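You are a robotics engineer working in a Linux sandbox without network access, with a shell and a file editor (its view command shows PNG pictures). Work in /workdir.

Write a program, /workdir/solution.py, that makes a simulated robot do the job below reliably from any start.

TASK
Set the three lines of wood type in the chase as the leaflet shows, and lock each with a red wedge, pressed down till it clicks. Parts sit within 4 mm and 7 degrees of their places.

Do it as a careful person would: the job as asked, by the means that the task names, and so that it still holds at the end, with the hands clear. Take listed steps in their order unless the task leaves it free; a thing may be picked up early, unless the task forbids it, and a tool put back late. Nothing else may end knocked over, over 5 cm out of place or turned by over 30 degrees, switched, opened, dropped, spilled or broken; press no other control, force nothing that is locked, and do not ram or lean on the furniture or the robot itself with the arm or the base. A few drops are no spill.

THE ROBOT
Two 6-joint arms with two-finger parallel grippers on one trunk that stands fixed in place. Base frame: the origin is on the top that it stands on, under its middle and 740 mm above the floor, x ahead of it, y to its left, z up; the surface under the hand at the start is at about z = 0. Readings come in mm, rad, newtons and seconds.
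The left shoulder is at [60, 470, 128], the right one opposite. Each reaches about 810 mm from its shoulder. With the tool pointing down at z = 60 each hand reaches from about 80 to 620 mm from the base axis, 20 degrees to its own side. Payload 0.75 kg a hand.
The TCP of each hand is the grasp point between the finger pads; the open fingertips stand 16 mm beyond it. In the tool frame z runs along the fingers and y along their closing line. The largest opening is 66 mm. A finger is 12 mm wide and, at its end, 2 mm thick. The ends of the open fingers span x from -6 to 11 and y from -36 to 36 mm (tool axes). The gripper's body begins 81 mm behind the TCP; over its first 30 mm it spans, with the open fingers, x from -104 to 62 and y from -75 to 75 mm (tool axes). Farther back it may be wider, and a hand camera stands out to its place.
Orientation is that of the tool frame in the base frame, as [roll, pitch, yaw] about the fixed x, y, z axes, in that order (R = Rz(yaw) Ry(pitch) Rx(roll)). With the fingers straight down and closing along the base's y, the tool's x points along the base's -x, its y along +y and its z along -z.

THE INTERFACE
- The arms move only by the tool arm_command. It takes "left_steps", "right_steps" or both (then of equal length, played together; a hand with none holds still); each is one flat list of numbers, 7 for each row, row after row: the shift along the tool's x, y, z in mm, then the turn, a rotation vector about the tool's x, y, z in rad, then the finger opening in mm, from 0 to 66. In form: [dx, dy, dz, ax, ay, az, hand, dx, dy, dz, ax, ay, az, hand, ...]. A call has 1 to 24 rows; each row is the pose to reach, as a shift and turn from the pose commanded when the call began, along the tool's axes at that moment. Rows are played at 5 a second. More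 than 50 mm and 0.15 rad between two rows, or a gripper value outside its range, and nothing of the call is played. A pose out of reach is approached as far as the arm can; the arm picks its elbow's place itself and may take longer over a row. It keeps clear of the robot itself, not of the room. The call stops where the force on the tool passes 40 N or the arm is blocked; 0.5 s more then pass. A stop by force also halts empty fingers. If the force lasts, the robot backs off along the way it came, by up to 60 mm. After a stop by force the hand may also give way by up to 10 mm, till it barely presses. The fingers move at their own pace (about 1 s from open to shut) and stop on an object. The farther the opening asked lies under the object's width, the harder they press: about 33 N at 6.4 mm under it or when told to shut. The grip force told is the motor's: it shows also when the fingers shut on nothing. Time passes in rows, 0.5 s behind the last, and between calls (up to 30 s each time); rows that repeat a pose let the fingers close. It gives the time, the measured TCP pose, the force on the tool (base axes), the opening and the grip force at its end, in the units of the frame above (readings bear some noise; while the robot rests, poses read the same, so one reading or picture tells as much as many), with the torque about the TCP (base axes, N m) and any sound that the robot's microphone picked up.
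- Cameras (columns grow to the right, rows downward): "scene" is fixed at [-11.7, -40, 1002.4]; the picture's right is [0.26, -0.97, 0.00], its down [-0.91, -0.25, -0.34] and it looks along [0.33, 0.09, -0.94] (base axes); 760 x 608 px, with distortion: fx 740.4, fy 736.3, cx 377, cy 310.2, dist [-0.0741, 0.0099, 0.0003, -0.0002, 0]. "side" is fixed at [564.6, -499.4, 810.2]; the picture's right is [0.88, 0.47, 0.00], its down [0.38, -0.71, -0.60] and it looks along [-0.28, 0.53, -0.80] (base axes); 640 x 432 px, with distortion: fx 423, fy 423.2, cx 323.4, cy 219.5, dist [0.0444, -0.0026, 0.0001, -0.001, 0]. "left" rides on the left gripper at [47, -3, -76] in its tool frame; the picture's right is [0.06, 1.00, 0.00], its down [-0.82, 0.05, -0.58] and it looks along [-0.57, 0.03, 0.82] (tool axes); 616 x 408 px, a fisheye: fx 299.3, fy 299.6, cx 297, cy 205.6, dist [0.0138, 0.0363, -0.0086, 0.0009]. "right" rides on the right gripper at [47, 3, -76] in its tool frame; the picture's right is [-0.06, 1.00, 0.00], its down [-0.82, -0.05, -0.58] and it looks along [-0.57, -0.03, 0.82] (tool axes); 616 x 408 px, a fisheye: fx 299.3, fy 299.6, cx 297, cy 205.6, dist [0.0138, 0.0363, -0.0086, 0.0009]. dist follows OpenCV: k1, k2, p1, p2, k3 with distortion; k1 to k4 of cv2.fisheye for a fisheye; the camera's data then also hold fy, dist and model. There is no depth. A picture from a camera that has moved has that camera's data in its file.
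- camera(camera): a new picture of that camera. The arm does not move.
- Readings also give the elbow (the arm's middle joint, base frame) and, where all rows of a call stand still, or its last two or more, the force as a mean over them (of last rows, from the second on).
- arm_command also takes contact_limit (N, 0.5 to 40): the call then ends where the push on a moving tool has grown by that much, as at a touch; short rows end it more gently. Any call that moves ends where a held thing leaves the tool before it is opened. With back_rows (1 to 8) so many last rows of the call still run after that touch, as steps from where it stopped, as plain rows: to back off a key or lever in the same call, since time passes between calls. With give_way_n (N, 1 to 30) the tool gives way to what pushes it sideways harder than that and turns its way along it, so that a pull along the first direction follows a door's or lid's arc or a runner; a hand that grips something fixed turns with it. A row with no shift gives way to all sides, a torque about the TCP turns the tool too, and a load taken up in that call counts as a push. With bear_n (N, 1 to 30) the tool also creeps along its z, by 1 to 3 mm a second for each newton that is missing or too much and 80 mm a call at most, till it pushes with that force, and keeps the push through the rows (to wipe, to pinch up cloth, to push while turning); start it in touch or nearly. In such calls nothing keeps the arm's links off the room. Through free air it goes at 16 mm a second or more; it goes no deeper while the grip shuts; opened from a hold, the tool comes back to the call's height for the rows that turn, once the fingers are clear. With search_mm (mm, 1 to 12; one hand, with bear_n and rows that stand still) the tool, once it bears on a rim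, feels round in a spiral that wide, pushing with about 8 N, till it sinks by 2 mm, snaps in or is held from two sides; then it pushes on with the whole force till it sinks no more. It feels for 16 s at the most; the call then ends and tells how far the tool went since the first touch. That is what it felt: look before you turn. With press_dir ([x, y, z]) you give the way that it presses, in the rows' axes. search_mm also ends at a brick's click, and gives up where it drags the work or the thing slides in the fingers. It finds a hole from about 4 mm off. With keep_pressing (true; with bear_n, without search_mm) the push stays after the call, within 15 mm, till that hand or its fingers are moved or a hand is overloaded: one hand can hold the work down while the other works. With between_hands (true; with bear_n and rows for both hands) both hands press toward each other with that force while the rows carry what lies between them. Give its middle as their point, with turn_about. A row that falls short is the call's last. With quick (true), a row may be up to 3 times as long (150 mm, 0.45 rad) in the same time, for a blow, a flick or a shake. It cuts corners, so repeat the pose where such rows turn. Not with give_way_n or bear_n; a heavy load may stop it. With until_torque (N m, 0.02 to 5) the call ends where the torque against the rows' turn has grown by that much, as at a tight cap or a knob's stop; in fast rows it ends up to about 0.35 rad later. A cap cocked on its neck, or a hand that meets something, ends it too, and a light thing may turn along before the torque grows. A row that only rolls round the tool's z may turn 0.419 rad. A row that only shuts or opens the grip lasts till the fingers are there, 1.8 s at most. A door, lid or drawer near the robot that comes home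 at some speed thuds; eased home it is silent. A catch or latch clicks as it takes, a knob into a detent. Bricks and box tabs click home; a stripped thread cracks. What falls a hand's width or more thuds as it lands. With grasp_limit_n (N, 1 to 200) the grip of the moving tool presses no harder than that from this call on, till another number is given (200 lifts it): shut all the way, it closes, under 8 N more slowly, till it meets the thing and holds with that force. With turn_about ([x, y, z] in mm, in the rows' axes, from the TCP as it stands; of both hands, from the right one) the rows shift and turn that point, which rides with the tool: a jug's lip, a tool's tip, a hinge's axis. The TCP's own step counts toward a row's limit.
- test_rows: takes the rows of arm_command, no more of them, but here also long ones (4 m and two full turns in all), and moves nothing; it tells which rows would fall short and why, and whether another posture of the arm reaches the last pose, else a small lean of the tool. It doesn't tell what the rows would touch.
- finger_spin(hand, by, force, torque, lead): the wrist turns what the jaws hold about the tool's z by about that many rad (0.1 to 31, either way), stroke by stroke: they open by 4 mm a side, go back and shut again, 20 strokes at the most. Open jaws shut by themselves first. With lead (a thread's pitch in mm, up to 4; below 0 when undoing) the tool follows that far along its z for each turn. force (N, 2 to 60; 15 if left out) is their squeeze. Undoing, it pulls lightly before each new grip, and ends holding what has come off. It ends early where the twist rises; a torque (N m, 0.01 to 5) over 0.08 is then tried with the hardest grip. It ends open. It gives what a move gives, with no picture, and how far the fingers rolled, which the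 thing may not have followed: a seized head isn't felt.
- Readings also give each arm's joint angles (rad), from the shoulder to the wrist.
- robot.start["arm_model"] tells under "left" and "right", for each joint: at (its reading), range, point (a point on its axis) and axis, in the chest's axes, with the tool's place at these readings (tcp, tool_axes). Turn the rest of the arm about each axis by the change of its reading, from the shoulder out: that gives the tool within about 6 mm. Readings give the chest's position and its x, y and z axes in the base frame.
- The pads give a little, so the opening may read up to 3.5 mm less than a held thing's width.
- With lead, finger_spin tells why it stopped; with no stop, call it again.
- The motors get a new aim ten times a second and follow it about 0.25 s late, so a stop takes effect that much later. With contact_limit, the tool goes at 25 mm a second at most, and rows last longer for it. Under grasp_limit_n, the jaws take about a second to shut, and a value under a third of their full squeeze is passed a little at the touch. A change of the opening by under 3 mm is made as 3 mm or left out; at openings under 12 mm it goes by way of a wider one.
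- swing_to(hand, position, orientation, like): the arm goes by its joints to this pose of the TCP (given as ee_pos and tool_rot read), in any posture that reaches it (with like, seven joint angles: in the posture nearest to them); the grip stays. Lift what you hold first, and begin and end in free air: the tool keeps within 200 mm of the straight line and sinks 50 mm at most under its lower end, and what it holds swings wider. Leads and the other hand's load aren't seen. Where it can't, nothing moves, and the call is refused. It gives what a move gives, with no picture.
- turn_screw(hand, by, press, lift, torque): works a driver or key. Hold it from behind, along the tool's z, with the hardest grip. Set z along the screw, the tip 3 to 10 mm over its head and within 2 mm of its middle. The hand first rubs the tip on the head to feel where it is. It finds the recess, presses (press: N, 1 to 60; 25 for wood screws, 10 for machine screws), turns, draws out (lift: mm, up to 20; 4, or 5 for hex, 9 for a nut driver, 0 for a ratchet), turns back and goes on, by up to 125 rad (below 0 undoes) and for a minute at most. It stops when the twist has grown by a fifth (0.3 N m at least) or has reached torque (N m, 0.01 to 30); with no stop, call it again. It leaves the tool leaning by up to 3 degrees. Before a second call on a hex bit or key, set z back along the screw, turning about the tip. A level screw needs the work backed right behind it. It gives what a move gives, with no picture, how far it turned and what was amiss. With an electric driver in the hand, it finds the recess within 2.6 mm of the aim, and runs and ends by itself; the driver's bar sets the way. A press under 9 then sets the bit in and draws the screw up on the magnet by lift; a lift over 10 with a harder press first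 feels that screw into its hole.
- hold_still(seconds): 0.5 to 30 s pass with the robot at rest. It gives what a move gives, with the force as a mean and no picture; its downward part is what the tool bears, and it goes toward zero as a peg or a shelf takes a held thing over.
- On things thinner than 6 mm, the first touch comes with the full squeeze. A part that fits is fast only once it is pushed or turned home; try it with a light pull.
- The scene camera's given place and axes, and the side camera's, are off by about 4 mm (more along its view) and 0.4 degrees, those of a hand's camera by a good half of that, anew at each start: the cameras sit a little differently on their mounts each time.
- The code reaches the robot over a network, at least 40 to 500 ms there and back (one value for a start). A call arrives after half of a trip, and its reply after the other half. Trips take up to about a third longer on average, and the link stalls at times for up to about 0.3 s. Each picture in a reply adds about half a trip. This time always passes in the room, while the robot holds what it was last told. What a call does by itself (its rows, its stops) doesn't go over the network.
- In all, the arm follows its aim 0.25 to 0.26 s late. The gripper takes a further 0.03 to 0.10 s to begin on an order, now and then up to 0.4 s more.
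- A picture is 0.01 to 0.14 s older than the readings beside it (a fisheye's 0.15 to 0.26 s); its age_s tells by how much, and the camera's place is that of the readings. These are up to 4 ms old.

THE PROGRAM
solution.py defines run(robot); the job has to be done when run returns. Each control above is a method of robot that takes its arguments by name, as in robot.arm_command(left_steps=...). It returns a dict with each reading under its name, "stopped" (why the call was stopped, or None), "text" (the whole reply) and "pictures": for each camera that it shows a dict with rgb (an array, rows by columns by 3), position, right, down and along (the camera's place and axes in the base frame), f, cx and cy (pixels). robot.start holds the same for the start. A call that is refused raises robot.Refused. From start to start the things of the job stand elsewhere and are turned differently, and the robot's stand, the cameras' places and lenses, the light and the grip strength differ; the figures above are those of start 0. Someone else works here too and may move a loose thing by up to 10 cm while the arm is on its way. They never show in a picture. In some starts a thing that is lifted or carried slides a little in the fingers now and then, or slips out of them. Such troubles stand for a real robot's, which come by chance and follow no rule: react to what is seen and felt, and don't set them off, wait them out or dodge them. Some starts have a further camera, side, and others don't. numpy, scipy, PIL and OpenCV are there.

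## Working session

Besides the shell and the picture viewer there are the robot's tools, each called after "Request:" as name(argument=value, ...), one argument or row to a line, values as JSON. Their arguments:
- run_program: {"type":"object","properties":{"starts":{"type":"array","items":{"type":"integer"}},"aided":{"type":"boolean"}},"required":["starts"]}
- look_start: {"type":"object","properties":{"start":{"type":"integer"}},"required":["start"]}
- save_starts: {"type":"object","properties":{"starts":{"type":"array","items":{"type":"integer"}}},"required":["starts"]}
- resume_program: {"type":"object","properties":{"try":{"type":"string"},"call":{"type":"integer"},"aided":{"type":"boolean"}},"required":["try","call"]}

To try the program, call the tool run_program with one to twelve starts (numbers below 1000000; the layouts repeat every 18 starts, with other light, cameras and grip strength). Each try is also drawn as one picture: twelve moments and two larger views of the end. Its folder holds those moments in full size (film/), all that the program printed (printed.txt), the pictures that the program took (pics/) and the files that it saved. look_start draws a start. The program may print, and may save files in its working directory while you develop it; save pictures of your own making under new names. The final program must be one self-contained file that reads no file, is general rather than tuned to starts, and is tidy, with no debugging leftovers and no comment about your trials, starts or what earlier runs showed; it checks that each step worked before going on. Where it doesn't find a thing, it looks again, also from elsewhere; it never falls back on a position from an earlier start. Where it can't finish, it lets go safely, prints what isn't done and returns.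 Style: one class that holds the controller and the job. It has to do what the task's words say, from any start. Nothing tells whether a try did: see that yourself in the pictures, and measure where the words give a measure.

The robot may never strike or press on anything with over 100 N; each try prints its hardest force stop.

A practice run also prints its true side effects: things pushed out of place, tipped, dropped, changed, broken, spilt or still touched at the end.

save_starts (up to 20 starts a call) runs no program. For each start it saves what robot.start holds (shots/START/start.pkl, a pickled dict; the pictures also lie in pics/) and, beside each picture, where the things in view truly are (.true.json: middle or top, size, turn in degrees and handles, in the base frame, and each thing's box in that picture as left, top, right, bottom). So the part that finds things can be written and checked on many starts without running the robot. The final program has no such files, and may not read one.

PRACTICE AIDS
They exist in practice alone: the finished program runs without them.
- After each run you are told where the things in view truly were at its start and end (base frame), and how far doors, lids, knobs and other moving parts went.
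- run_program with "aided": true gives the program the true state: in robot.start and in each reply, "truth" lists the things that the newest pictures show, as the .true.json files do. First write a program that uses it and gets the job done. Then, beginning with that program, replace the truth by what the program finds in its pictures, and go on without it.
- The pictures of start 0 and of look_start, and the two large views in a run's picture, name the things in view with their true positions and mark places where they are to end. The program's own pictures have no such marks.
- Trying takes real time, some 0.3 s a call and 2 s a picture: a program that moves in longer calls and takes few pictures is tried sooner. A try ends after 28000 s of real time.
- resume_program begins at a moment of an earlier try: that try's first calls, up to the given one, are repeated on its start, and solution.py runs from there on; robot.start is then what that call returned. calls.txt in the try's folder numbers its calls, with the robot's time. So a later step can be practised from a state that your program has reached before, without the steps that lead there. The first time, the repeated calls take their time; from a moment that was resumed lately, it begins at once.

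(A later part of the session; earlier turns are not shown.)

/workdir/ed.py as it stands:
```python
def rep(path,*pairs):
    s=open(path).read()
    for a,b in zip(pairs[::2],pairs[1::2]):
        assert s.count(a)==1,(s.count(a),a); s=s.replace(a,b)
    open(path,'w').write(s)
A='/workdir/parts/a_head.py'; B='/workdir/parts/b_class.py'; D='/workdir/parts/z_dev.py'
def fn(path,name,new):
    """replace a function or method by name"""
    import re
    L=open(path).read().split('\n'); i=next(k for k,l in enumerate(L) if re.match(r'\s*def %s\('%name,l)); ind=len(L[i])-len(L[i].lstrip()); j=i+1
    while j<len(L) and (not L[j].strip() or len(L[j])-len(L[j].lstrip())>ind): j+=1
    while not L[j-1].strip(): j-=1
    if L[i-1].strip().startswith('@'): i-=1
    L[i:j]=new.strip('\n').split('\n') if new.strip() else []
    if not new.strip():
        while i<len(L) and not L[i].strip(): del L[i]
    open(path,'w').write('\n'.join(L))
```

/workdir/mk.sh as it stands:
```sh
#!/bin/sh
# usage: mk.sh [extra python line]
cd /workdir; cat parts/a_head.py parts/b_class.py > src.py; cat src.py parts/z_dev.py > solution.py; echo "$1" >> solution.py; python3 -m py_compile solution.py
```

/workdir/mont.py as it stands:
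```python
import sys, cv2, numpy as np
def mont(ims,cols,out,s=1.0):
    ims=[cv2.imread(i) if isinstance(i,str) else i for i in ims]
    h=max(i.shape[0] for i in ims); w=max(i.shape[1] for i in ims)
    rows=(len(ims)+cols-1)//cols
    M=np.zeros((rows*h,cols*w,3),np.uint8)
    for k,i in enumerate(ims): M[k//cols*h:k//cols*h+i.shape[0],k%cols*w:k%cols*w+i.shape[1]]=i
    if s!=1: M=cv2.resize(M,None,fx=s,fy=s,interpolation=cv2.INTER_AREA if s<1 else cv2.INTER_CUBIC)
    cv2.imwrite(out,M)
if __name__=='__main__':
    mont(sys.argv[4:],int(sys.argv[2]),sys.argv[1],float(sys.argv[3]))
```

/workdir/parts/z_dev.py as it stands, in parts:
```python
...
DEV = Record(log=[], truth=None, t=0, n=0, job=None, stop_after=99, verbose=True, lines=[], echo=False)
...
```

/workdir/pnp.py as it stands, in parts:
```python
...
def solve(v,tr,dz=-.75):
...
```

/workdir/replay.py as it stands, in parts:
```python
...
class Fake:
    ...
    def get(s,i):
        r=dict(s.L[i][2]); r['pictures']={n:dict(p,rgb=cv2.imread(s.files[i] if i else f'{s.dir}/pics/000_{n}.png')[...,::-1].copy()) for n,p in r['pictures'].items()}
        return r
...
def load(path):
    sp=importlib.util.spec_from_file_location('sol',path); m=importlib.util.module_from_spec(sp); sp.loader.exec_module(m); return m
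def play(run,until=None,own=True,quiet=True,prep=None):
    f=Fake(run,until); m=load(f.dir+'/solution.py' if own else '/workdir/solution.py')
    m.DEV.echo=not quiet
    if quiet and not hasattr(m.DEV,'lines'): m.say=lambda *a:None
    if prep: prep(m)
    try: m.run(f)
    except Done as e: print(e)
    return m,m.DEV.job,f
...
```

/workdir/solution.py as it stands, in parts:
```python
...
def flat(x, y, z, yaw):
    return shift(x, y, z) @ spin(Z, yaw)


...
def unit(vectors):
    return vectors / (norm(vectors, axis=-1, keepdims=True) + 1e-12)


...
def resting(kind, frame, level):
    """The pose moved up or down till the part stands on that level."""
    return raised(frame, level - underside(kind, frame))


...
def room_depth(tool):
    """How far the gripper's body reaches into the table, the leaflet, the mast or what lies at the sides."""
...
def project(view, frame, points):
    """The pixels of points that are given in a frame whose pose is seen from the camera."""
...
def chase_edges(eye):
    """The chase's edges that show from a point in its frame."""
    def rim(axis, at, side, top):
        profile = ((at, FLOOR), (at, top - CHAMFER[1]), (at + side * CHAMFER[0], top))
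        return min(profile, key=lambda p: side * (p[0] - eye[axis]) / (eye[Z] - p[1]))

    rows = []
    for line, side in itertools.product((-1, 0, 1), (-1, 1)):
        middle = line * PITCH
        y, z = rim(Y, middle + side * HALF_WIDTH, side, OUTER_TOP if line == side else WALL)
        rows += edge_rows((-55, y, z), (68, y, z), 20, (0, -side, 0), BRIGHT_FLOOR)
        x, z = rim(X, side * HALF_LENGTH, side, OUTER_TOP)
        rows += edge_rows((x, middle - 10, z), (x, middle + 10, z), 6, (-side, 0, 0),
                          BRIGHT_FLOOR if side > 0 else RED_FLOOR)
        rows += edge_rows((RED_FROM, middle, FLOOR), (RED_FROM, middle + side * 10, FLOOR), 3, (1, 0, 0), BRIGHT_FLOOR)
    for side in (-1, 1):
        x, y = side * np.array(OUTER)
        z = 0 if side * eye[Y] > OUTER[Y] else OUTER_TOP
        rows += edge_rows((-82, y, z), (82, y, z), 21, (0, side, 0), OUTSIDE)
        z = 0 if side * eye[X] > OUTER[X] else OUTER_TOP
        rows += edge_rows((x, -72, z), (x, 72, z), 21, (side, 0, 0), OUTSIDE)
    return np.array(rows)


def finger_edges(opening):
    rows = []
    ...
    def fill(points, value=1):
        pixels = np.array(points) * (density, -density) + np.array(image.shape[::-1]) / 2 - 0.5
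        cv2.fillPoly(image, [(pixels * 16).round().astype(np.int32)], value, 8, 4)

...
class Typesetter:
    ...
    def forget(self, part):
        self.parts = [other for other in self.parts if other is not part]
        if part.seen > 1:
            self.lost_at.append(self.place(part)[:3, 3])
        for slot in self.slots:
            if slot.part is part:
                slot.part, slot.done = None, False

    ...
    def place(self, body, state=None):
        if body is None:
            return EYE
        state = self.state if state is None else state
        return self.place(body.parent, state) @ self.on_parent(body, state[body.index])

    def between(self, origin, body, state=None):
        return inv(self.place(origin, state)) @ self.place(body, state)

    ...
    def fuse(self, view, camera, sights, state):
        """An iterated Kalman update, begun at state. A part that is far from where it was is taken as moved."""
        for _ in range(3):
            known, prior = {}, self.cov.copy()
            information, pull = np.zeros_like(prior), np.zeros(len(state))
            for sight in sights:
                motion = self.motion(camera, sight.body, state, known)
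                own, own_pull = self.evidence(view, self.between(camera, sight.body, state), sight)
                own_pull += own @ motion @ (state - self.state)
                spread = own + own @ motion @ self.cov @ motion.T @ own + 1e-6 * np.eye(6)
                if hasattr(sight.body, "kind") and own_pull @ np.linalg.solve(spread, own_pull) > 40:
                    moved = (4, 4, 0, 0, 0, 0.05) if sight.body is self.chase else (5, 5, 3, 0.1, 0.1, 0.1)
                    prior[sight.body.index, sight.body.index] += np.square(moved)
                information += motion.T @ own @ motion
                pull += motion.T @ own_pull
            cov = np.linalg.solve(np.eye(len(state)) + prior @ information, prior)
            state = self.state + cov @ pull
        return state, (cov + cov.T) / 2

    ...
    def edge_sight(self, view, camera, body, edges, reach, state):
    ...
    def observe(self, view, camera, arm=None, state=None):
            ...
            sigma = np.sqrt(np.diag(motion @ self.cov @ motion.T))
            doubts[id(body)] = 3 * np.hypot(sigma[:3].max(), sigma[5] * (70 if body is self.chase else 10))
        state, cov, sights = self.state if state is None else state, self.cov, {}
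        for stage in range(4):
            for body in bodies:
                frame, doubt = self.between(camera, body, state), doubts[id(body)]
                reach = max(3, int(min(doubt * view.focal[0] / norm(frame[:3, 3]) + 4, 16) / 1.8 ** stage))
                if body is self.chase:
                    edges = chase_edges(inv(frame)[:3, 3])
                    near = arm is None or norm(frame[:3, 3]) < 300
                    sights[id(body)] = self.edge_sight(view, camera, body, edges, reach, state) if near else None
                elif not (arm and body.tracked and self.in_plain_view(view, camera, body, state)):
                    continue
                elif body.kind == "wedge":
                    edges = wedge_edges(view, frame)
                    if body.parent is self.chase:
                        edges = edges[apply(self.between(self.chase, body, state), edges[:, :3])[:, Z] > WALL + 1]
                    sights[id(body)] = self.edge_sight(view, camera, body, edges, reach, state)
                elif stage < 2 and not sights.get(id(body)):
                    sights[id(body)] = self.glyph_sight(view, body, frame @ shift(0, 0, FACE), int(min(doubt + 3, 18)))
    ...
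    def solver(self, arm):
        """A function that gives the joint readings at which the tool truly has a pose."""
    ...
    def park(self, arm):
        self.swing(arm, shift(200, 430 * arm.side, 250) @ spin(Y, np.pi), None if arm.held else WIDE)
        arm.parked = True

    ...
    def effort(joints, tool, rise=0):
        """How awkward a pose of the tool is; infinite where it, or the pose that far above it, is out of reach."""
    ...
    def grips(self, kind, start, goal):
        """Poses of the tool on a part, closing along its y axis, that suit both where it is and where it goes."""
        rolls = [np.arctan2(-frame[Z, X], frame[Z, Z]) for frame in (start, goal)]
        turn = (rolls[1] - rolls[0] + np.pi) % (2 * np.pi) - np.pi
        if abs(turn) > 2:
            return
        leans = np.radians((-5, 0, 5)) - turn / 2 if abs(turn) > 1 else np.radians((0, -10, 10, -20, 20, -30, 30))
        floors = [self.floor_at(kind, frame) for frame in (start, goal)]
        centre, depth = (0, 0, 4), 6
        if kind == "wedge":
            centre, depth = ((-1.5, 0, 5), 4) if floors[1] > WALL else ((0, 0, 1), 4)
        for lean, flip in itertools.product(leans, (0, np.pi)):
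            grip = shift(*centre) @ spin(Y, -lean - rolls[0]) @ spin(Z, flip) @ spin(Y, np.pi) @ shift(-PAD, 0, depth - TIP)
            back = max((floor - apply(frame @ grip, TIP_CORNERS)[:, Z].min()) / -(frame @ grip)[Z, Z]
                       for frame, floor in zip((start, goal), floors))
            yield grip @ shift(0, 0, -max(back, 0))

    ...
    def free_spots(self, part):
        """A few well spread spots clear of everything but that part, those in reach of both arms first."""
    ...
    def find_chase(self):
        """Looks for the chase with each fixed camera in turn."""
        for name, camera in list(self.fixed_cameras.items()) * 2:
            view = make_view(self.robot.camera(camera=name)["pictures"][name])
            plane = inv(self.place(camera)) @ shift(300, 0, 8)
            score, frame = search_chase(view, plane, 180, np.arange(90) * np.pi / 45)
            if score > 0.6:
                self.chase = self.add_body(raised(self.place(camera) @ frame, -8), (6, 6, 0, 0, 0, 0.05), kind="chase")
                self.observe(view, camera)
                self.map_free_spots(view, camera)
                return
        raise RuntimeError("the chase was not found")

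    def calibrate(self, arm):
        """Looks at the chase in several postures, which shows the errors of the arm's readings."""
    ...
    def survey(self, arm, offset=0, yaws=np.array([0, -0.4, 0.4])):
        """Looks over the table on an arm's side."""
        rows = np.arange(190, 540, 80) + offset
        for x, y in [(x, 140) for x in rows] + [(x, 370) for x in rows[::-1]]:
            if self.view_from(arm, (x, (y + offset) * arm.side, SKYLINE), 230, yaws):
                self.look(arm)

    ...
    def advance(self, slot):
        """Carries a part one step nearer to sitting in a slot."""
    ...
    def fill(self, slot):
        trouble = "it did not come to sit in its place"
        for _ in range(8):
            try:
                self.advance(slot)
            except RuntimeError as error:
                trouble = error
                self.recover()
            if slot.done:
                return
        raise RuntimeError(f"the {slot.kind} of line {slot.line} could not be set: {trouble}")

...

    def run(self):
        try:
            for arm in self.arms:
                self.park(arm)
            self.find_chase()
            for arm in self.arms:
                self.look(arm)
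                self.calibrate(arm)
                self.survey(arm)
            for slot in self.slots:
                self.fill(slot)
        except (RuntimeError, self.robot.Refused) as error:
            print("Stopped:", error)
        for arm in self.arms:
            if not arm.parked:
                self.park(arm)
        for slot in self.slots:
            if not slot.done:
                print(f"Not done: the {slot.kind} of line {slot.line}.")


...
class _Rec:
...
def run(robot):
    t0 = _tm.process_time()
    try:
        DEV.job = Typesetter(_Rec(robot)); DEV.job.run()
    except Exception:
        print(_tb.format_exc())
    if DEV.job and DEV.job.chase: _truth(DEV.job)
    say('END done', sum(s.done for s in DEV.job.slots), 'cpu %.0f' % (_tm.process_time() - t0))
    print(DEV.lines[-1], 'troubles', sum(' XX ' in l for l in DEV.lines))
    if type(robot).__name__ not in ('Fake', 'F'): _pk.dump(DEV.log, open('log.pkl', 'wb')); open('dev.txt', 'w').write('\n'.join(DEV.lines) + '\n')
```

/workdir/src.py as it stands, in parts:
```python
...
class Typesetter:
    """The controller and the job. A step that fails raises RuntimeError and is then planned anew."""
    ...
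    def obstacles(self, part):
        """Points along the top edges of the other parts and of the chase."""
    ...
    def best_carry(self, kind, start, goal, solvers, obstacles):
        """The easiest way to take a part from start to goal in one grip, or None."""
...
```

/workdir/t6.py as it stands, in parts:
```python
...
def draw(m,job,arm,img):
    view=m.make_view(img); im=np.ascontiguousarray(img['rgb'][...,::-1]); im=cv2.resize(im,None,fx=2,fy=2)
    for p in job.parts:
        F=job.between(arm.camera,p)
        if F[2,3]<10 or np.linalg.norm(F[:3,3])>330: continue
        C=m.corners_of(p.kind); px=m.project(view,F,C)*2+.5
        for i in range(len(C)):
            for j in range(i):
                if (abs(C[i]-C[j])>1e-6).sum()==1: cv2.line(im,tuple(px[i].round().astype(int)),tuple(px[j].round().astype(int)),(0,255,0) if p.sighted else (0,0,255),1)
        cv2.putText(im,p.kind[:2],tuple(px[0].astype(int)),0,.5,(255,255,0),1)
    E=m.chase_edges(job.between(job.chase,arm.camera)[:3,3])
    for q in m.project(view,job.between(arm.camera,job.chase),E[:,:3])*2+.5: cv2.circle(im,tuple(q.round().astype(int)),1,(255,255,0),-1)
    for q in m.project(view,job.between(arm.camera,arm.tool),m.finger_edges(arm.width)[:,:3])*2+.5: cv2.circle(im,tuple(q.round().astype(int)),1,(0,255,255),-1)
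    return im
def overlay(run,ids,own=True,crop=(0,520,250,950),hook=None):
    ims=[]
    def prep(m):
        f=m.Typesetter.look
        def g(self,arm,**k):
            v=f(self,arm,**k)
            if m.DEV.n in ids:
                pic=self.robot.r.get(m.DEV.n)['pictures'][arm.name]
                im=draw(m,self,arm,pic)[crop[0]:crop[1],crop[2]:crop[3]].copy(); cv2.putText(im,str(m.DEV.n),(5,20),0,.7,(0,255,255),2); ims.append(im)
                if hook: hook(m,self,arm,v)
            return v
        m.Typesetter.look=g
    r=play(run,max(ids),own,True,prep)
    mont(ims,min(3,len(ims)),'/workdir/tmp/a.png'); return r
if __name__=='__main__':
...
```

Request:
run_program(
  starts=[2,3],
  aided=true,
)

```text
start 2: the program ran to its end; ended at 753 s after 356 calls; force stops 0; side effects: none; picture: runs/008_start2/film.png
truly, at the start (base frame, mm): type chase middle [311.0, 33.0, 7.0], turned 94.0 degrees; letter t block middle [421.0, -188.0, 18.0], turned -94.0 degrees; letter e block middle [422.0, 380.0, 18.0], turned -172.0 degrees; letter a block middle [319.0, -307.0, 18.0], turned -87.0 degrees; letter r block middle [368.0, 370.0, 18.0], turned -138.0 degrees; leaf ornament middle [288.0, 380.0, 18.0], turned -5.0 degrees; flower ornament middle [368.0, -222.0, 18.0], turned 66.0 degrees; letter g block middle [369.0, 202.0, 18.0], turned -162.0 degrees; letter l block middle [281.0, 265.0, 18.0], turned -90.0 degrees; letter u block middle [416.0, -129.0, 18.0], turned -90.0 degrees; letter e block middle [378.0, -287.0, 18.0], turned -53.0 degrees; letter c block middle [427.0, -298.0, 18.0], turned -81.0 degrees; letter r block middle [271.0, -136.0, 18.0], turned -83.0 degrees; letter e block middle [226.0, 159.0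, 12.0], turned -116.0 degrees; letter a block middle [458.0, 260.0, 18.0], turned -47.0 degrees; letter t block middle [369.0, 271.0, 18.0], turned -88.0 degrees
truly, at the end (base frame, mm): type chase middle [311.0, 33.0, 7.0], turned 94.0 degrees; letter t block middle [362.0, 13.0, 17.0], turned 94.0 degrees; letter e block middle [259.0, 72.0, 17.0], turned 94.0 degrees; letter a block middle [261.0, 50.0, 17.0], turned 94.0 degrees; letter r block middle [261.0, 28.0, 17.0], turned 94.0 degrees; leaf ornament middle [264.0, -5.0, 17.0], turned 94.0 degrees; flower ornament middle [307.0, 86.0, 17.0], turned -86.0 degrees; letter g block middle [309.0, 53.0, 17.0], turned 94.0 degrees; letter l block middle [312.0, 31.0, 17.0], turned 94.0 degrees; letter u block middle [313.0, 9.0, 17.0], turned 94.0 degrees; letter e block middle [315.0, -13.0, 17.0], turned 94.0 degrees; letter c block middle [356.0, 101.0, 17.0], turned 94.0 degrees; letter r block middle [357.0, 79.0, 17.0], turned 94.0 degrees; letter e block middle [358.0, 57.0, 17.0], turned 94.0 degrees; letter a block middle [360.0, 35.0, 17.0], turned 94.0 degrees; letter t block middle [257.0, 94.0, 17.0], turned 94.0 degrees
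Stopped: the wedge of line 1 could not be set: no arm can take the wedge to its place
Not done: the wedge of line 1.
Not done: the wedge of line 2.
Not done: the wedge of line 3.
[356 752s] END done 16 cpu 87 troubles 9

start 3: the program ran to its end; ended at 839 s after 372 calls; force stops 0; side effects: none; picture: runs/008_start3/film.png
truly, at the start (base frame, mm): type chase middle [393.0, -68.0, 7.0], turned -86.0 degrees; letter t block middle [434.0, -298.0, 18.0], turned -97.0 degrees; letter e block middle [437.0, 279.0, 18.0], turned -90.0 degrees; letter a block middle [410.0, -252.0, 18.0], turned 8.0 degrees; letter r block middle [392.0, 275.0, 18.0], turned 137.0 degrees; leaf ornament middle [288.0, 279.0, 18.0], turned -5.0 degrees; flower ornament middle [289.0, -269.0, 18.0], turned -56.0 degrees; letter g block middle [461.0, 229.0, 18.0], turned 132.0 degrees; letter l block middle [301.0, 229.0, 18.0], turned -119.0 degrees; letter u block middle [307.0, -424.0, 18.0], turned 30.0 degrees; letter e block middle [404.0, -462.0, 12.0], turned 92.0 degrees; letter c block middle [347.0, -354.0, 18.0], turned -83.0 degrees; letter r block middle [425.0, -354.0, 18.0], turned 178.0 degrees; letter e block middle [337.0, 100.0, 18.0], turned -153.0 degrees; letter a block middle [283.0, 172.0, 18.0], turned -82.0 degrees; letter t block middle [455.0, 182.0, 18.0], turned 99.0 degrees
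truly, at the end (base frame, mm): type chase middle [393.0, -68.0, 7.0], turned -86.0 degrees; letter t block middle [446.0, -129.0, 17.0], turned -86.0 degrees; letter e block middle [341.0, -26.0, 17.0], turned -86.0 degrees; letter a block middle [444.0, -85.0, 17.0], turned -86.0 degrees; letter r block middle [346.0, -114.0, 17.0], turned -86.0 degrees; leaf ornament middle [440.0, -30.0, 17.0], turned -86.0 degrees; flower ornament middle [396.0, -121.0, 17.0], turned 94.0 degrees; letter g block middle [394.0, -88.0, 17.0], turned -86.0 degrees; letter l block middle [393.0, -66.0, 17.0], turned -86.0 degrees; letter u block middle [391.0, -44.0, 17.0], turned -86.0 degrees; letter e block middle [391.0, -22.0, 17.0], turned -86.0 degrees; letter c block middle [348.0, -136.0, 17.0], turned -86.0 degrees; letter r block middle [442.0, -63.0, 17.0], turned -86.0 degrees; letter e block middle [345.0, -92.0, 17.0], turned -86.0 degrees; letter a block middle [344.0, -70.0, 17.0], turned -86.0 degrees; letter t block middle [342.0, -48.0, 17.0], turned -85.0 degrees
Stopped: the wedge of line 1 could not be set: no arm can take the wedge to its place
Not done: the wedge of line 1.
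Not done: the wedge of line 2.
Not done: the wedge of line 3.
[372 838s] END done 16 cpu 117 troubles 10
```

```bash
cd /workdir; for r in 008_start2 008_start3; do grep -v "move \|travel\| look \|FILL\|held w\| pick " runs/$r/dev.txt | cut -c1-420 | awk '!(/map/ && c++<1)' | cut -c1-420; sed -n '/FILL 1 wedge/,$p' runs/$r/dev.txt | cut -c1-200 | head -30; done
```

```text
[15 35s] calibrated right fingers 4 mount [-4.5  2.4  1.4] off [ 10.3   3.4  -3.4 -40.6  -4.2  65.3]
[48 112s] calibrated left fingers 4 mount [-0.3 -3.5 -3.6] off [ 3.3  1.1  2.5 -5.2  2.1 34.2]
[69 163s] map wedge@[ 275. -178.   11.]3 R[ 0.  -0.4 -0.6 -0.4]2L P@[ 344. -134.   17.]3L E@[ 248. -272.   17.]3L U[ 0.5 -0.4 -0.5 -0.4]3L T[-0.5 -0.7 -0.5  0.2]4L flower[-0.2 -0.4 -0.5 -0.5]3L A[-0.6 -0.3 -0.5  0.5]5L E[-0.4 -1.1 -0.5  0.2]5L C[-0.2 -1.2 -0.5 -0.3]3L E[ 0.5  0.8 -0.5 -0.3]3L wedge@[299. 198.  13.]3 F@[359. 322.  18.]5L L[ 0.4  0.9 -0.5  0.4]3L T[ 0.3  0.4 -0.5 -0.7]4L R[ 0.5  0.1 -0.6 -0.4]3L A[ 0.1
[86 197s]   placed T [ 0.5 -0.4 -0.   0.1  0.  -0.3] True chase [311.2  33.3] 94.3
[102 226s]   placed E [ 0.1 -0.1 -0.  -0.2  0.3 -0.2] True chase [311.1  33.6] 94.4
[120 264s]   placed A [-0.3 -0.7 -0.2 -0.1  0.6 -0. ] True chase [311.2  34.1] 94.4
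[141 302s]   placed R [-1.   0.7 -0.1  0.3  0.1  0. ] True chase [311.3  34. ] 94.4
[160 337s]   placed leaf [-0.  -0.3  0.2 -0.1  0.3  0. ] True chase [311.4  33.9] 94.4
[177 372s]   placed flower [-2.4  0.2  0.8 -0.5 -0.1 -1.1] True chase [311.3  33.9] 94.3
[195 407s]   placed G [-1.1  0.1  0.6 -0.5  0.8  0.8] True chase [311.4  33.5] 94.2
[212 443s]   placed L [-0.9 -0.3  0.3  0.   0.5  0.3] True chase [311.7  33.6] 94.4
[229 480s]   placed U [-0.6 -0.5  0.1 -0.3  0.1  0.8] True chase [311.6  33.4] 94.3
[245 511s]   placed E [-0.5 -0.4 -0.3  0.1  0.6  0.2] True chase [311.6  33.4] 94.2
[261 543s]   placed C [-0.4 -0.7  0.6  0.2  0.7  0.3] True chase [310.9  34.1] 94.2
[278 581s]   placed R [-0.4 -0.5 -0.2  0.1  0.6 -0.2] True chase [311.   33.9] 94.3
[297 620s]   placed E [-0.9  0.4  0.2  0.1  0.4  0.1] True chase [311.6  33.9] 94.3
[313 649s]   placed A [-0.5  0.2 -0.8 -0.1  0.2  0.2] True chase [311.4  33.5] 94.4
[332 690s]   placed T [-0.3 -0.7 -0.  -0.  -0.   0. ] True chase [311.5  33.4] 94.3
[350 721s]   placed E [-0.1 -0.2  0.1 -0.1  0.1 -0.1] True chase [311.6  33.6] 94.2
[355 734s]   inspected [ 275.6 -178.5   15.4] z [ 0.7 -0.7  0. ] 2
[355 734s]    XX advance no arm can take the wedge to its place
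[355 734s]    XX advance no arm can take the wedge to its place
[355 734s]    XX advance no arm can take the wedge to its place
[355 734s]    XX advance no arm can take the wedge to its place
[355 734s]    XX advance no arm can take the wedge to its place
[355 734s]    XX advance no arm can take the wedge to its place
[355 734s]    XX advance no arm can take the wedge to its place
[355 734s]    XX advance no arm can take the wedge to its place
[355 734s]    XX fill the wedge of line 1 could not be set: no arm can take the wedge to its place
[356 752s] map wedge@[ 271. -185.   15.]22 R[ 0.4 -1.  -1.  -0.1]16 P@[ 341. -140.   17.]16L E@[364.  -9.  17.]9 U[-0.  -0.2 -0.7 -0. ]18 T[ 0.5 -0.6 -0.7  0.1]14 flower[ 0.1 -0.3 -0.9 -0.1]17 A[ 0.  -0.8 -0.9 -0.1]27 E[-0.  -0.1 -0.6  0. ]16 C[ 0.4 -1.  -0.8 -0.3]18 E[ 0.4 -1.4 -0.3  0.2]13 wedge@[293. 192.  13.]9 F@[353. 316.  18.]7L L[-0.4 -0.2 -0.9  0. ]25 T[ 0.2 -0.7 -1.1 -0.1]28 R[ 0.4 -0.6 -1.1  0. ]30 A[ 0.3 
[356 752s] END done 16 cpu 87
[350 721s] FILL 1 wedge
[352 729s]     travel r [ 246. -203.   76.] err [-0.1 -0.5 -0.3]
[353 729s]     look r  wP miss: dtool [ 0.2 -0.1 -0.3  0.1  0.1  0. ] 
[354 734s]     travel r [ 239. -163.   80.] err [-0.8  0.2 -0.5]
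[355 734s]     look r chase wE miss: dtool [-0.  -7.5 -2.9 -0.9  0.2 -0.3] 
[355 734s]   inspected [ 275.6 -178.5   15.4] z [ 0.7 -0.7  0. ] 2
[355 734s]    XX advance no arm can take the wedge to its place
[355 734s]    XX advance no arm can take the wedge to its place
[355 734s]    XX advance no arm can take the wedge to its place
[355 734s]    XX advance no arm can take the wedge to its place
[355 734s]    XX advance no arm can take the wedge to its place
[355 734s]    XX advance no arm can take the wedge to its place
[355 734s]    XX advance no arm can take the wedge to its place
[355 734s]    XX advance no arm can take the wedge to its place
[355 734s]    XX fill the wedge of line 1 could not be set: no arm can take the wedge to its place
[356 752s]     travel r [ 200. -430.  250.] err [ 0.3 -2.  -3. ]
[356 752s] map wedge@[ 271. -185.   15.]22 R[ 0.4 -1.  -1.  -0.1]16 P@[ 341. -140.   17.]16L E@[364.  -9.  17.]9 U[-0.  -0.2 -0.7 -0. ]18 T[ 0.5 -0.6 -0.7  0.1]14 flower[ 0.1 -0.3 -0.9 -0.1]17 A[ 0.  
[356 752s] END done 16 cpu 87
[15 34s] calibrated right fingers 4 mount [ 1.2 -0.1 -1.4] off [ 16.6   9.7 -13.1 -43.1   5.4 -23.2]
[50 120s] calibrated left fingers 4 mount [ 0.6  2.3 -1.9] off [ 14.8  -2.2   4.1 -26.   -1.8  26. ]
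[71 174s] map flower[-0.4  1.2 -0.6  0.1]4L P@[ 360. -239.   17.]3L wedge@[ 457. -224.   11.]4 A[-0.5  0.5 -0.5  0.4]4L T[-1.1  0.3 -0.4  0.3]2L E[-0.9  0.4 -0.5 -0.8]3L R[-0.9  0.4 -0.4 -0.4]3L E@[ 363. -409.   17.]3L U[-0.8  1.4 -0.5  0.2]2L C[-0.7  1.1 -0.5 -0.5]3L wedge@[292. 109.  11.]3 leaf[ 0.4  0.4 -0.7 -0.4]4L A[-0.5  0.1 -0.5  0.3]3L E[-0.1 -0.  -0.5 -0.5]3L wedge@[383. 170.  12.]5 R[-1.2 -0.  -0.4 -0.2]4L 
[87 205s]   placed T [-0.  -0.4  0.4  0.4  0.4  0.4] True chase [395.4 -66.3] -85.8
[102 239s]   placed E [-0.  -0.5 -0.2 -0.   0.2 -0.4] True chase [395.5 -66.2] -85.9
[105 247s]    forget A [ 413. -250.   17.]
[121 274s]   placed A [-0.1  0.2 -0.2  0.4 -0.1  0.5] True chase [395.6 -64.7] -86.0
[131 297s]    forget L [440.  15.  10.]
[138 306s]   placed R [-0.2 -0.1 -0.5  0.6 -0.2 -0.1] True chase [395.6 -65.5] -85.9
[157 356s]   placed leaf [-0.2 -0.3 -0.1 -0.1  0.2 -0. ] True chase [395.6 -66. ] -85.7
[175 396s]   placed flower [ 0.4 -0.1 -0.   0.1  0.3  0.1] True chase [395.3 -65.1] -85.8
[180 411s]   put_down [210.   2.  12.] up 1.0 lean 10
[207 467s]   placed G [-0.9 -0.4  0.2  0.2  0.   1.7] True chase [395.2 -65.8] -85.7
[225 503s]   placed L [-0.9  0.4  0.1 -0.3  0.5 -0.6] True chase [395.1 -66. ] -85.8
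[234 528s]    forget wedge [ 460. -222.   11.]
[243 539s]   placed U [-0.2 -0.6 -0.1 -0.1  0.3 -0.1] True chase [395.1 -65.7] -85.8
[259 571s]   placed E [-0.3  0.6  0.2  0.4  0.2  0.2] True chase [395.2 -66.1] -85.9
[275 602s]   placed C [-0.4 -0.3  0.5  0.   0.3 -0.4] True chase [395.3 -65.5] -85.9
[293 639s]   placed R [-0.8 -0.1 -0.2 -0.1  0.4 -0.6] True chase [395.3 -65.8] -85.8
[315 693s]   placed E [-0.3 -0.5 -0.3  0.   0.  -0.3] True chase [395.4 -66.1] -85.8
[332 731s]   placed A [ 0.   0.2  0.1 -0.2  0.2 -0.3] True chase [395.4 -65.8] -85.8
[340 756s]    forget wedge [385. 172.  12.]
[350 773s]   placed T [-0.1 -0.8  0.   0.   0.3 -0. ] True chase [395.4 -65.8] -85.9
[366 806s]   placed E [-0.4  0.5 -0.4 -0.2  0.5  0.2] True chase [395.3 -66.2] -85.7
[370 816s]   inspected [290.1 112.8  13.9] z [-0.9 -0.3  0. ] 2
[370 816s]    XX advance no arm can take the wedge to its place
[370 816s]    XX advance no arm can take the wedge to its place
[370 816s]    XX advance no arm can take the wedge to its place
[370 816s]    XX advance no arm can take the wedge to its place
[370 816s]    XX advance no arm can take the wedge to its place
[370 816s]    XX advance no arm can take the wedge to its place
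[370 816s]    XX advance no arm can take the wedge to its place
[370 816s]    XX advance no arm can take the wedge to its place
[370 816s]    XX fill the wedge of line 1 could not be set: no arm can take the wedge to its place
[372 838s] map flower[ 0.2 -0.2 -1.  -0. ]12 P@[ 358. -234.   17.]11L T[ 0.5  0.3 -1.   0.2]19 E[-0.6  0.3 -0.9  0.3]13 R[ 0.3  0.5 -0.6 -0.1]29 E@[ 445. -107.   16.]21 U[-0.4 -0.  -0.5  0.1]12 C[-0.4  1.2 -0.6 -0.6]18 wedge@[288. 117.  14.]12 leaf[-0.1  0.  -1.   0.1]10 A[-0.3  0.5 -1.  -0.1]15 E[-0.5  0.4 -1.3 -0. ]16 R[ 0.3  0.5 -1.4 -0.7]15 L[ 0.1  0.1 -0.5  0. ]20 E[ 0.1  0.9 -0.7  0.5]9 F@[359. 227.  18.]3L G[-
[372 838s] END done 16 cpu 117
[366 806s] FILL 1 wedge
[367 811s]     travel l [294. 150.  76.] err [ 0.1 -0.8 -0.5]
[368 811s]     look l  wEw miss: dtool [ 0.1  0.5 -0.  -0.   0.  -0. ] 
[369 816s]     travel l [324. 132.  79.] err [ 1.2 -0.   0.6]
[370 816s]     look l  Rwl miss: dtool [ 1.9 -5.5 -1.5 -0.5 -0.1  0.1] 
[370 816s]   inspected [290.1 112.8  13.9] z [-0.9 -0.3  0. ] 2
[370 816s]    XX advance no arm can take the wedge to its place
[370 816s]    XX advance no arm can take the wedge to its place
[370 816s]    XX advance no arm can take the wedge to its place
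[370 816s]    XX advance no arm can take the wedge to its place
[370 816s]    XX advance no arm can take the wedge to its place
[370 816s]    XX advance no arm can take the wedge to its place
[370 816s]    XX advance no arm can take the wedge to its place
[370 816s]    XX advance no arm can take the wedge to its place
[370 816s]    XX fill the wedge of line 1 could not be set: no arm can take the wedge to its place
[372 838s]     travel l [200. 430. 250.] err [ 0.6  0.9 -1.2]
[372 838s] map flower[ 0.2 -0.2 -1.  -0. ]12 P@[ 358. -234.   17.]11L T[ 0.5  0.3 -1.   0.2]19 E[-0.6  0.3 -0.9  0.3]13 R[ 0.3  0.5 -0.6 -0.1]29 E@[ 445. -107.   16.]21 U[-0.4 -0.  -0.5  0.1]12 C[-0.4
[372 838s] END done 16 cpu 117
```

```bash
cd /workdir && cat > ck.py <<'EOF'
"""python3 ck.py RUN : replays with the run's own code, saving the job's state before each advance (tmp/ck/RUN_n.pkl) and overlays of all looks (tmp/ov/RUN_n.jpg)"""
import sys,os,pickle,copy,cv2,numpy as np
from replay import play
from t6 import draw
os.makedirs('tmp/ck',exist_ok=True); os.makedirs('tmp/ov',exist_ok=True)
def dump(job):
    keep=[(p,p.outlines) for p in job.parts]
    for p,_ in keep: p.outlines=[]
    s=pickle.dumps({k:v for k,v in vars(job).items() if k!='robot'})
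    for p,o in keep: p.outlines=o
    return s
def main(run):
    def prep(m):
        f=m.Typesetter.advance
        def g(self,slot):
            open(f'tmp/ck/{run}_{m.DEV.n}.pkl','wb').write(dump(self)); return f(self,slot)
        m.Typesetter.advance=g
        h=m.Typesetter.look
        def look(self,arm,**k):
            v=h(self,arm,**k); im=draw(m,self,arm,self.robot.r.get(m.DEV.n)['pictures'][arm.name]); cv2.imwrite(f'tmp/ov/{run}_{m.DEV.n}.jpg',im); return v
        m.Typesetter.look=look
    play(run,None,True,True,prep)
if __name__=='__main__': main(sys.argv[1])
EOF
cat > ov.py <<'EOF'
"""python3 ov.py RUN [c] ids|a-b : montage of overlays (c: crop to the middle)"""
import sys,glob,cv2
from mont import mont
run=sys.argv[1]; a=sys.argv[2:]; crop=a[0]=='c'; a=a[crop:]
have=sorted(int(f.split('_')[-1][:-4]) for f in glob.glob(f'tmp/ov/{run}_*.jpg'))
ids=[i for i in have if int(a[0].split('-')[0])<=i<=int(a[0].split('-')[1])] if '-' in a[0] else [int(x) for x in a]
ims=[]
for i in ids:
    im=cv2.imread(f'tmp/ov/{run}_{i}.jpg'); im=im[80:500,350:850].copy() if crop else cv2.resize(im[:640],None,fx=.7,fy=.7,interpolation=cv2.INTER_AREA); cv2.putText(im,str(i),(5,20),0,.7,(0,255,255),2); ims.append(im)
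mont(ims,min(4 if crop else 2,len(ims)),'tmp/a.png'); print(ids)
EOF
python3 - <<'EOF'
from ed import *
rep('t6.py',"""        for i in range(len(C)):
            for j in range(i):
                if (abs(C[i]-C[j])>1e-6).sum()==1:""","""        for i in range(len(C)):
            for j in range(i):
                if ((abs(C[i]-C[j])>1e-6).sum()==1 and not (p.kind=='wedge' and C[i,0]!=C[j,0] and i%3==1)) or (p.kind=='wedge' and i%3==2 and j==i-1):""")
EOF
export OMP_NUM_THREADS=1 OPENBLAS_NUM_THREADS=1; time (python3 ck.py 008_start2 >/dev/null & python3 ck.py 008_start3 >/dev/null; wait); cp tmp/ov/008_start3_368.jpg tmp/ov/008_start2_1368.jpg;  cp tmp/ov/008_start3_370.jpg tmp/ov/008_start2_1370.jpg; python3 ov.py 008_start2 353 355 1368 1370
```

```text
[353, 355, 1368, 1370]
real	1m51.096s
user	3m12.268s
sys	0m1.560s
```

View /workdir/tmp/a.png

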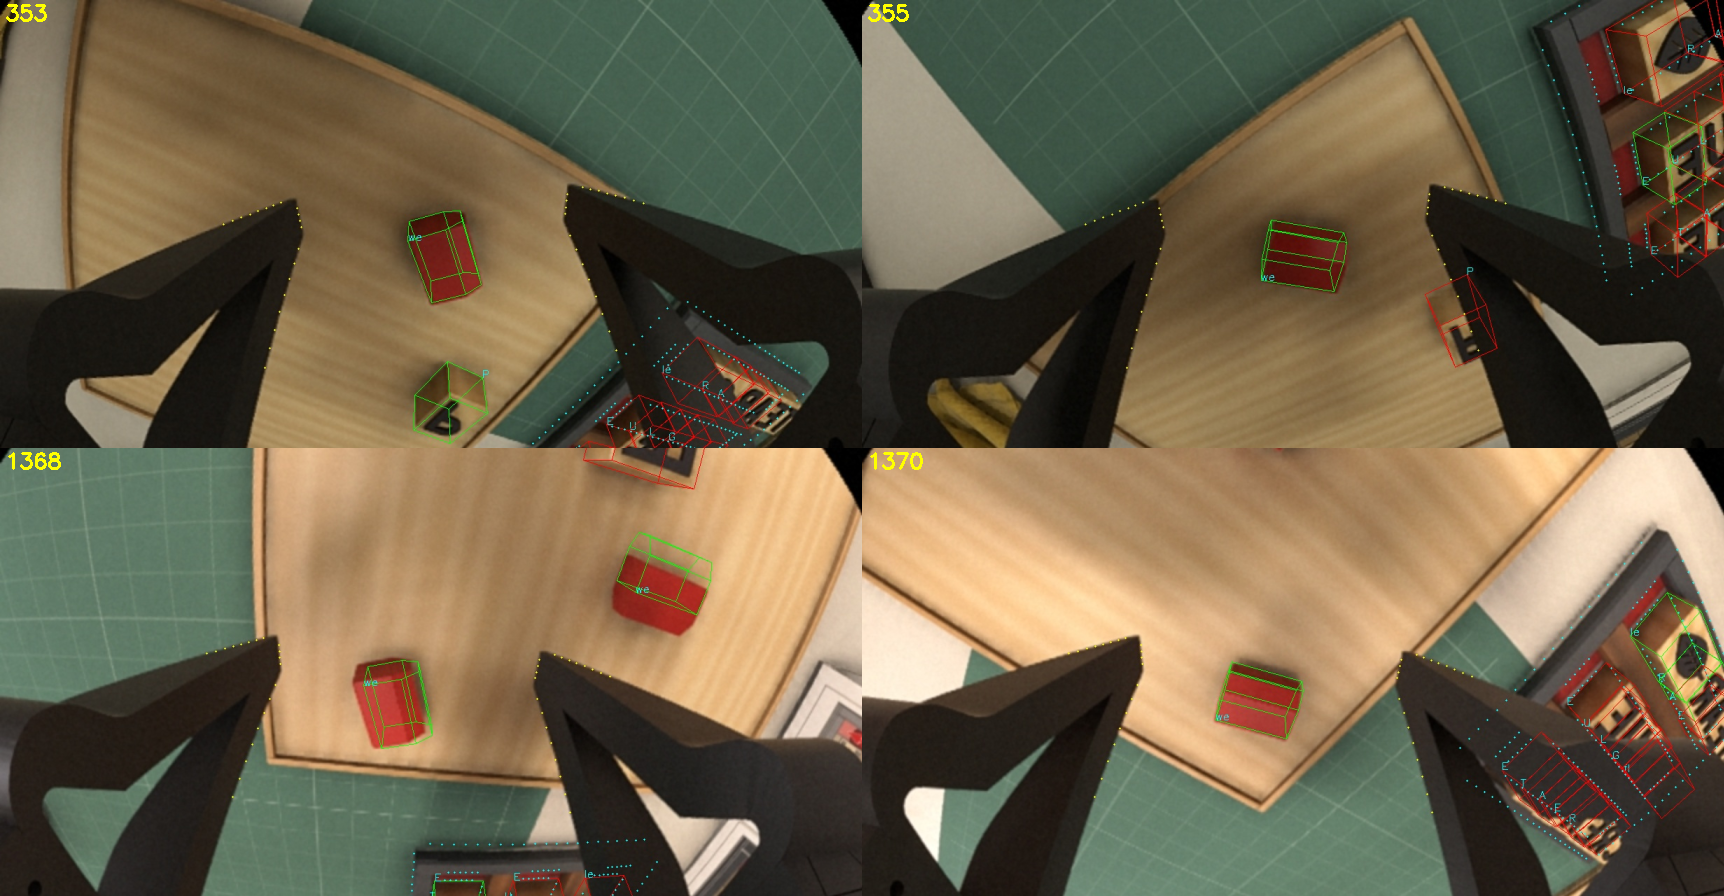

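```bash
cd /workdir && cat > dbg.py <<'EOF'
import pickle,glob,numpy as np,cv2
from replay import Fake,load,Done
def restore(run,n,path='/workdir/solution.py'):
    m=load(path); f=Fake(run); f.i=n; job=m.Typesetter.__new__(m.Typesetter); vars(job).update(pickle.load(open(f'/workdir/tmp/ck/{run}_{n}.pkl','rb'))); job.robot=m._Rec(f); m.DEV.log=[0]*(n+1); m.DEV.n=n; m.DEV.job=job; m.DEV.echo=True; m.DEV.last=f.L[n-1][2]
    return m,job,f
EOF
cat > t11.py <<'EOF'
from dbg import *
m,job,f=restore('008_start2',350)
F=m.Typesetter.fuse
def fuse(self,view,camera,sights,state):
    r=F(self,view,camera,sights,state)
    if m.DEV.n==355:
        for s in sights:
            mis=s.weights@(m.project(view,self.between(camera,s.body),s.points)-s.pixels).ravel()
            print('  ',getattr(s.body,'kind',''),len(s.points),getattr(s,'score',''),mis if len(mis)<9 else np.percentile(abs(mis),[20,50,80]))
        print('->',r[0][self.chase.index]-self.state[self.chase.index])
    return r
m.Typesetter.fuse=fuse
slot=job.slots[16]
try: job.advance(slot)
except RuntimeError as e: print(e)
w=[p for p in job.parts if p.kind=='wedge' and p.tracked][0]
print(job.free_spots(w)); print(job.place(w))
pickle.dump({k:v for k,v in vars(job).items() if k!='robot'},open('tmp/ck/008_start2_355.pkl','wb'))
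start=job.place(w); goal=m.resting('wedge',m.flat(*job.free_spots(w)[0],0),0)
for g in job.grips('wedge',start,goal):
    for arm in job.arms[:1]: print((start@g)[:3,2],(start@g)[:3,0],job.solver(arm)(start@g),m.room_depth(start@g),job.effort(job.solver(arm),start@g,36))
EOF
python3 t11.py
```

```text
[352 729s]     travel r [ 246. -203.   76.] err [-0.1 -0.5 -0.3]
[353 729s]     look r  wP miss: dtool [ 0.2 -0.1 -0.3  0.1  0.1  0. ] 
[354 734s]     travel r [ 239. -163.   80.] err [-0.8  0.2 -0.5]
   E 4 0.9625744387811914 [ 0.1  0.9  0.1 -3.5  1.2  0.1]
   chase 44  [0.5 3.4 7.6]
-> [ 7.4 -4.5  0.  -0.  -0.   0. ]
   E 4 0.9625744387811914 [ 0.1  0.9  0.1 -3.5  1.2  0.1]
   chase 43  [0.4 3.3 7.4]
-> [ 6.2 -4.4  0.  -0.   0.  -0. ]
   E 4 0.9625744387811914 [ 0.1  0.9  0.1 -3.5  1.2  0.1]
   chase 41  [0.4 3.2 7.3]
-> [ 5.7 -4.5  0.  -0.   0.  -0. ]
   E 4 0.9625744387811914 [ 0.1  0.9  0.1 -3.5  1.2  0.1]
   chase 41  [0.3 3.2 7.3]
-> [ 5.6 -4.4  0.  -0.  -0.  -0. ]
-> [0. 0. 0. 0. 0. 0.]
[355 734s]     look r chase wE miss: dtool [-0.  -7.5 -2.9 -0.9  0.2 -0.3] 
[355 734s]   inspected [ 275.6 -178.5   15.4] z [ 0.7 -0.7  0. ] 2
[355 734s]    XX advance no arm can take the wedge to its place
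no arm can take the wedge to its place
[array([198.,   2.,   0.]), array([146.,   2.,   0.]), array([174., -42.,   0.]), array([174.,  46.,   0.]), array([122., -42.,   0.]), array([122.,  46.,   0.])]
[[   0.     0.7    0.7  275.6]
 [  -0.     0.7   -0.7 -178.5]
 [  -1.     0.     0.    15.4]
 [   0.     0.     0.     1. ]]
[ 0.5 -0.4 -0.8] [-0.6  0.5 -0.6] [ 1.3  0.6  1.6 -0.6  1.3  2.3] -45.13093228452721 2.270945291478206
[ 0.5 -0.4 -0.8] [ 0.6 -0.5  0.6] [ 1.3  0.6  1.7 -0.6  1.3 -0.8] -12.270649586087728 1.9495514866349342
[ 0.5 -0.5 -0.7] [-0.5  0.5 -0.7] [ 1.3  0.7  1.6 -0.6  1.4  2.3] -35.05674031998566 2.820954490865614
[ 0.5 -0.5 -0.7] [ 0.5 -0.5  0.7] [ 1.3  0.7  1.6 -0.6  1.4 -0.8] -1.1156148230314251 3.4442781356660532
[ 0.6 -0.5 -0.6] [-0.5  0.4 -0.8] [ 1.3  0.7  1.6 -0.7  1.4  2.4] -24.827457227666116 3.429196419426575
[ 0.6 -0.5 -0.6] [ 0.5 -0.4  0.8] [ 1.3  0.7  1.6 -0.7  1.4 -0.8] 11.926428025601762 6.631459802987436
```

```bash
cd /workdir && cat > t11.py <<'EOF'
from dbg import *
m,job,f=restore('008_start2',355)
slot=job.slots[16]
w=[p for p in job.parts if p.kind=='wedge' and p.tracked][0]
start=job.place(w); solvers=[job.solver(a) for a in job.arms]; ob=job.obstacles(w); G=job.place(job.chase)@slot.frame
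for spot in job.free_spots(w)[:2]:
  for yaw in np.arange(8)*np.pi/4:
    goal=m.resting('wedge',m.flat(*spot,yaw),0)
    a=job.best_carry('wedge',start,goal,solvers,ob); b=job.best_carry('wedge',goal,G,solvers,ob)
    g=list(job.grips('wedge',start,goal))
    print(spot,round(yaw,1),a and a.cost,b and b.cost,[np.round(solvers[0](goal@x),1).tolist() for x in g[2:4]])
EOF
python3 t11.py
```

```text
[198.   2.   0.] 0.0 None 6.123233995736766e-17 [[1.6, 1.7, 0.9, -2.0, 2.2, 2.3], [1.6, 1.7, 0.9, -2.0, 2.2, -0.8]]
[198.   2.   0.] 0.8 None 6.123233995736766e-17 [[1.5, 1.5, 1.5, -2.5, 2.2, 2.9], [1.5, 1.5, 1.4, -2.5, 2.2, -0.2]]
[198.   2.   0.] 1.6 None 6.123233995736766e-17 [[1.1, 1.5, 1.5, 2.8, 2.3, -3.2], [1.1, 1.5, 1.5, 2.8, 2.2, -0.0]]
[198.   2.   0.] 2.4 None 6.123233995736766e-17 [[0.9, 1.6, 1.1, 2.2, 2.2, -2.7], [1.0, 1.6, 1.1, 2.2, 2.2, 0.5]]
[198.   2.   0.] 3.1 None 6.123233995736766e-17 [[1.0, 1.9, 0.2, 2.2, 2.3, -1.7], [1.0, 1.9, 0.2, 2.2, 2.4, 1.4]]
[198.   2.   0.] 3.9 None 1.1616322625828027e-13 [[1.1, 1.9, 0.2, 2.4, 2.7, -1.1], [1.2, 1.9, 0.2, 2.5, 2.8, 2.1]]
[198.   2.   0.] 4.7 None 1.1616322625828027e-13 [[1.3, 1.9, 0.2, -2.6, 2.8, 0.5], [1.3, 1.9, 0.2, -2.6, 2.8, -2.6]]
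[198.   2.   0.] 5.5 None 6.123233995736766e-17 [[1.5, 1.9, 0.2, -2.1, 2.5, 1.4], [1.5, 1.9, 0.2, -2.1, 2.5, -1.7]]
[146.   2.   0.] 0.0 None 6.123233995736766e-17 [[1.7, 1.7, 0.8, -1.9, 2.3, 2.2], [1.7, 1.7, 0.9, -2.0, 2.3, -0.9]]
[146.   2.   0.] 0.8 None 0.9747757433181149 [[1.6, 1.5, 1.4, -2.3, 2.2, 2.9], [1.6, 1.5, 1.4, -2.4, 2.2, -0.3]]
[146.   2.   0.] 1.6 None 6.123233995736766e-17 [[1.3, 1.5, 1.6, 3.0, 2.3, -3.2], [1.3, 1.5, 1.6, 2.9, 2.3, -0.1]]
[146.   2.   0.] 2.4 None 0.8190747065574702 [[1.1, 1.5, 1.3, 2.2, 2.2, -2.8], [1.1, 1.6, 1.2, 2.2, 2.2, 0.3]]
[146.   2.   0.] 3.1 None 1.1616322625828027e-13 [[1.1, 1.8, 0.4, 2.1, 2.3, -1.9], [1.1, 1.9, 0.3, 2.1, 2.3, 1.3]]
[146.   2.   0.] 3.9 None 0.5704840896945175 [[1.2, 1.9, 0.2, 2.4, 2.7, -1.2], [1.2, 1.9, 0.2, 2.4, 2.7, 2.0]]
[146.   2.   0.] 4.7 None 1.1616322625828027e-13 [[1.4, 1.9, 0.2, -2.8, 2.9, 0.3], [1.4, 1.9, 0.2, -2.7, 2.9, -2.8]]
[146.   2.   0.] 5.5 None 0.9747757433181149 [[1.6, 1.9, 0.2, -2.2, 2.5, 1.3], [1.6, 1.9, 0.2, -2.1, 2.5, -1.8]]
```

```bash
cd /workdir && python3 - <<'EOF'
from ed import *
rep(B,'np.radians((-5, 0, 5)) - turn / 2','np.radians((-5, 0, 5)) + turn / 2',
'''                if hasattr(sight.body, "kind") and own_pull @ np.linalg.solve(spread, own_pull) > 40:
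                    moved = (4, 4, 0, 0, 0, 0.05) if sight.body is self.chase else (5, 5, 3, 0.1, 0.1, 0.1)
                    prior[sight.body.index, sight.body.index] += np.square(moved)
''','''                if hasattr(sight.body, "kind") and own_pull @ np.linalg.solve(spread, own_pull) > 40:
                    prior[sight.body.index, sight.body.index] += np.square((5, 5, 3, 0.1, 0.1, 0.1))
''',
'(6, 6, 0, 0, 0, 0.05), kind="chase")','(6, 6, 0, 0, 0, 0.05))',
'''                    edges = chase_edges(inv(frame)[:3, 3])
                    near = arm is None or norm(frame[:3, 3]) < 300
                    sights[id(body)] = self.edge_sight(view, camera, body, edges, reach, state) if near else None
''','''                    edges = chase_edges(inv(frame)[:3, 3])
                    sights[id(body)] = self.edge_sight(view, camera, body, edges, reach, state)
''',
'''            self.find_chase()
            for arm in self.arms:
                self.look(arm)
                self.calibrate(arm)
                self.survey(arm)
            for slot in self.slots:
                self.fill(slot)
''','''            for slot in self.slots:
                self.fill(slot)
''','''            for arm in self.arms:
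                self.park(arm)
            for slot''','''            self.prepare()
            for slot''',
'''    def run(self):
''','''    def prepare(self):
        for arm in self.arms:
            self.park(arm)
        self.find_chase()
        for arm in self.arms:
            self.look(arm)
            self.calibrate(arm)
            self.survey(arm)

    def run(self):
''','''        for _ in range(8):
            try:
                self.advance(slot)''','''        for _ in range(8):
            if slot.done:
                return
            try:
                self.advance(slot)''')
rep(A,'''    return np.array(rows)


def finger_edges''','''    rows = np.array(rows)
    return rows[unit(eye - rows[:, :3])[:, Z] > 0.55]


def finger_edges''','''"""The chase's edges that show from a point in its frame."""''','''"""The chase's edges that show steeply enough from a point in its frame."""''')
rep(D,"        DEV.job = Typesetter(_Rec(robot)); DEV.job.run()\n","""        if 'RESUME' in globals():
            import base64, zlib
            DEV.job = Typesetter.__new__(Typesetter); vars(DEV.job).update(_pk.loads(zlib.decompress(base64.b64decode(RESUME)))); DEV.job.robot = _Rec(robot); DEV.job.prepare = lambda: None
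            if 'patch' in globals(): patch(DEV.job)
        else: DEV.job = Typesetter(_Rec(robot))
        DEV.job.run()
""")
EOF
cat > res.sh <<'EOF'
#!/bin/sh
# res.sh RUN N [extra line]: solution.py that continues from checkpoint tmp/ck/RUN_N.pkl
cd /workdir; ./mk.sh "$3"; python3 -c "
import base64,zlib
print('RESUME=%r'%base64.b64encode(zlib.compress(open('tmp/ck/$1_$2.pkl','rb').read())))" >> solution.py; ls -la solution.py
EOF
chmod +x res.sh; ./res.sh 008_start2 350 "def patch(job): del job.chase.kind"; sed -n 349,353p runs/008_start2/calls.txt; head -2 runs/008_start2/calls.txt
```

```text
-rw-r--r-- 1 agent agent 505262 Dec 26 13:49 solution.py
349 721.0 s arm_command
350 721.2 s camera
351 725.4 s arm_command
352 728.7 s arm_command
353 728.9 s camera
1 4.1 s arm_command
2 7.6 s arm_command
```

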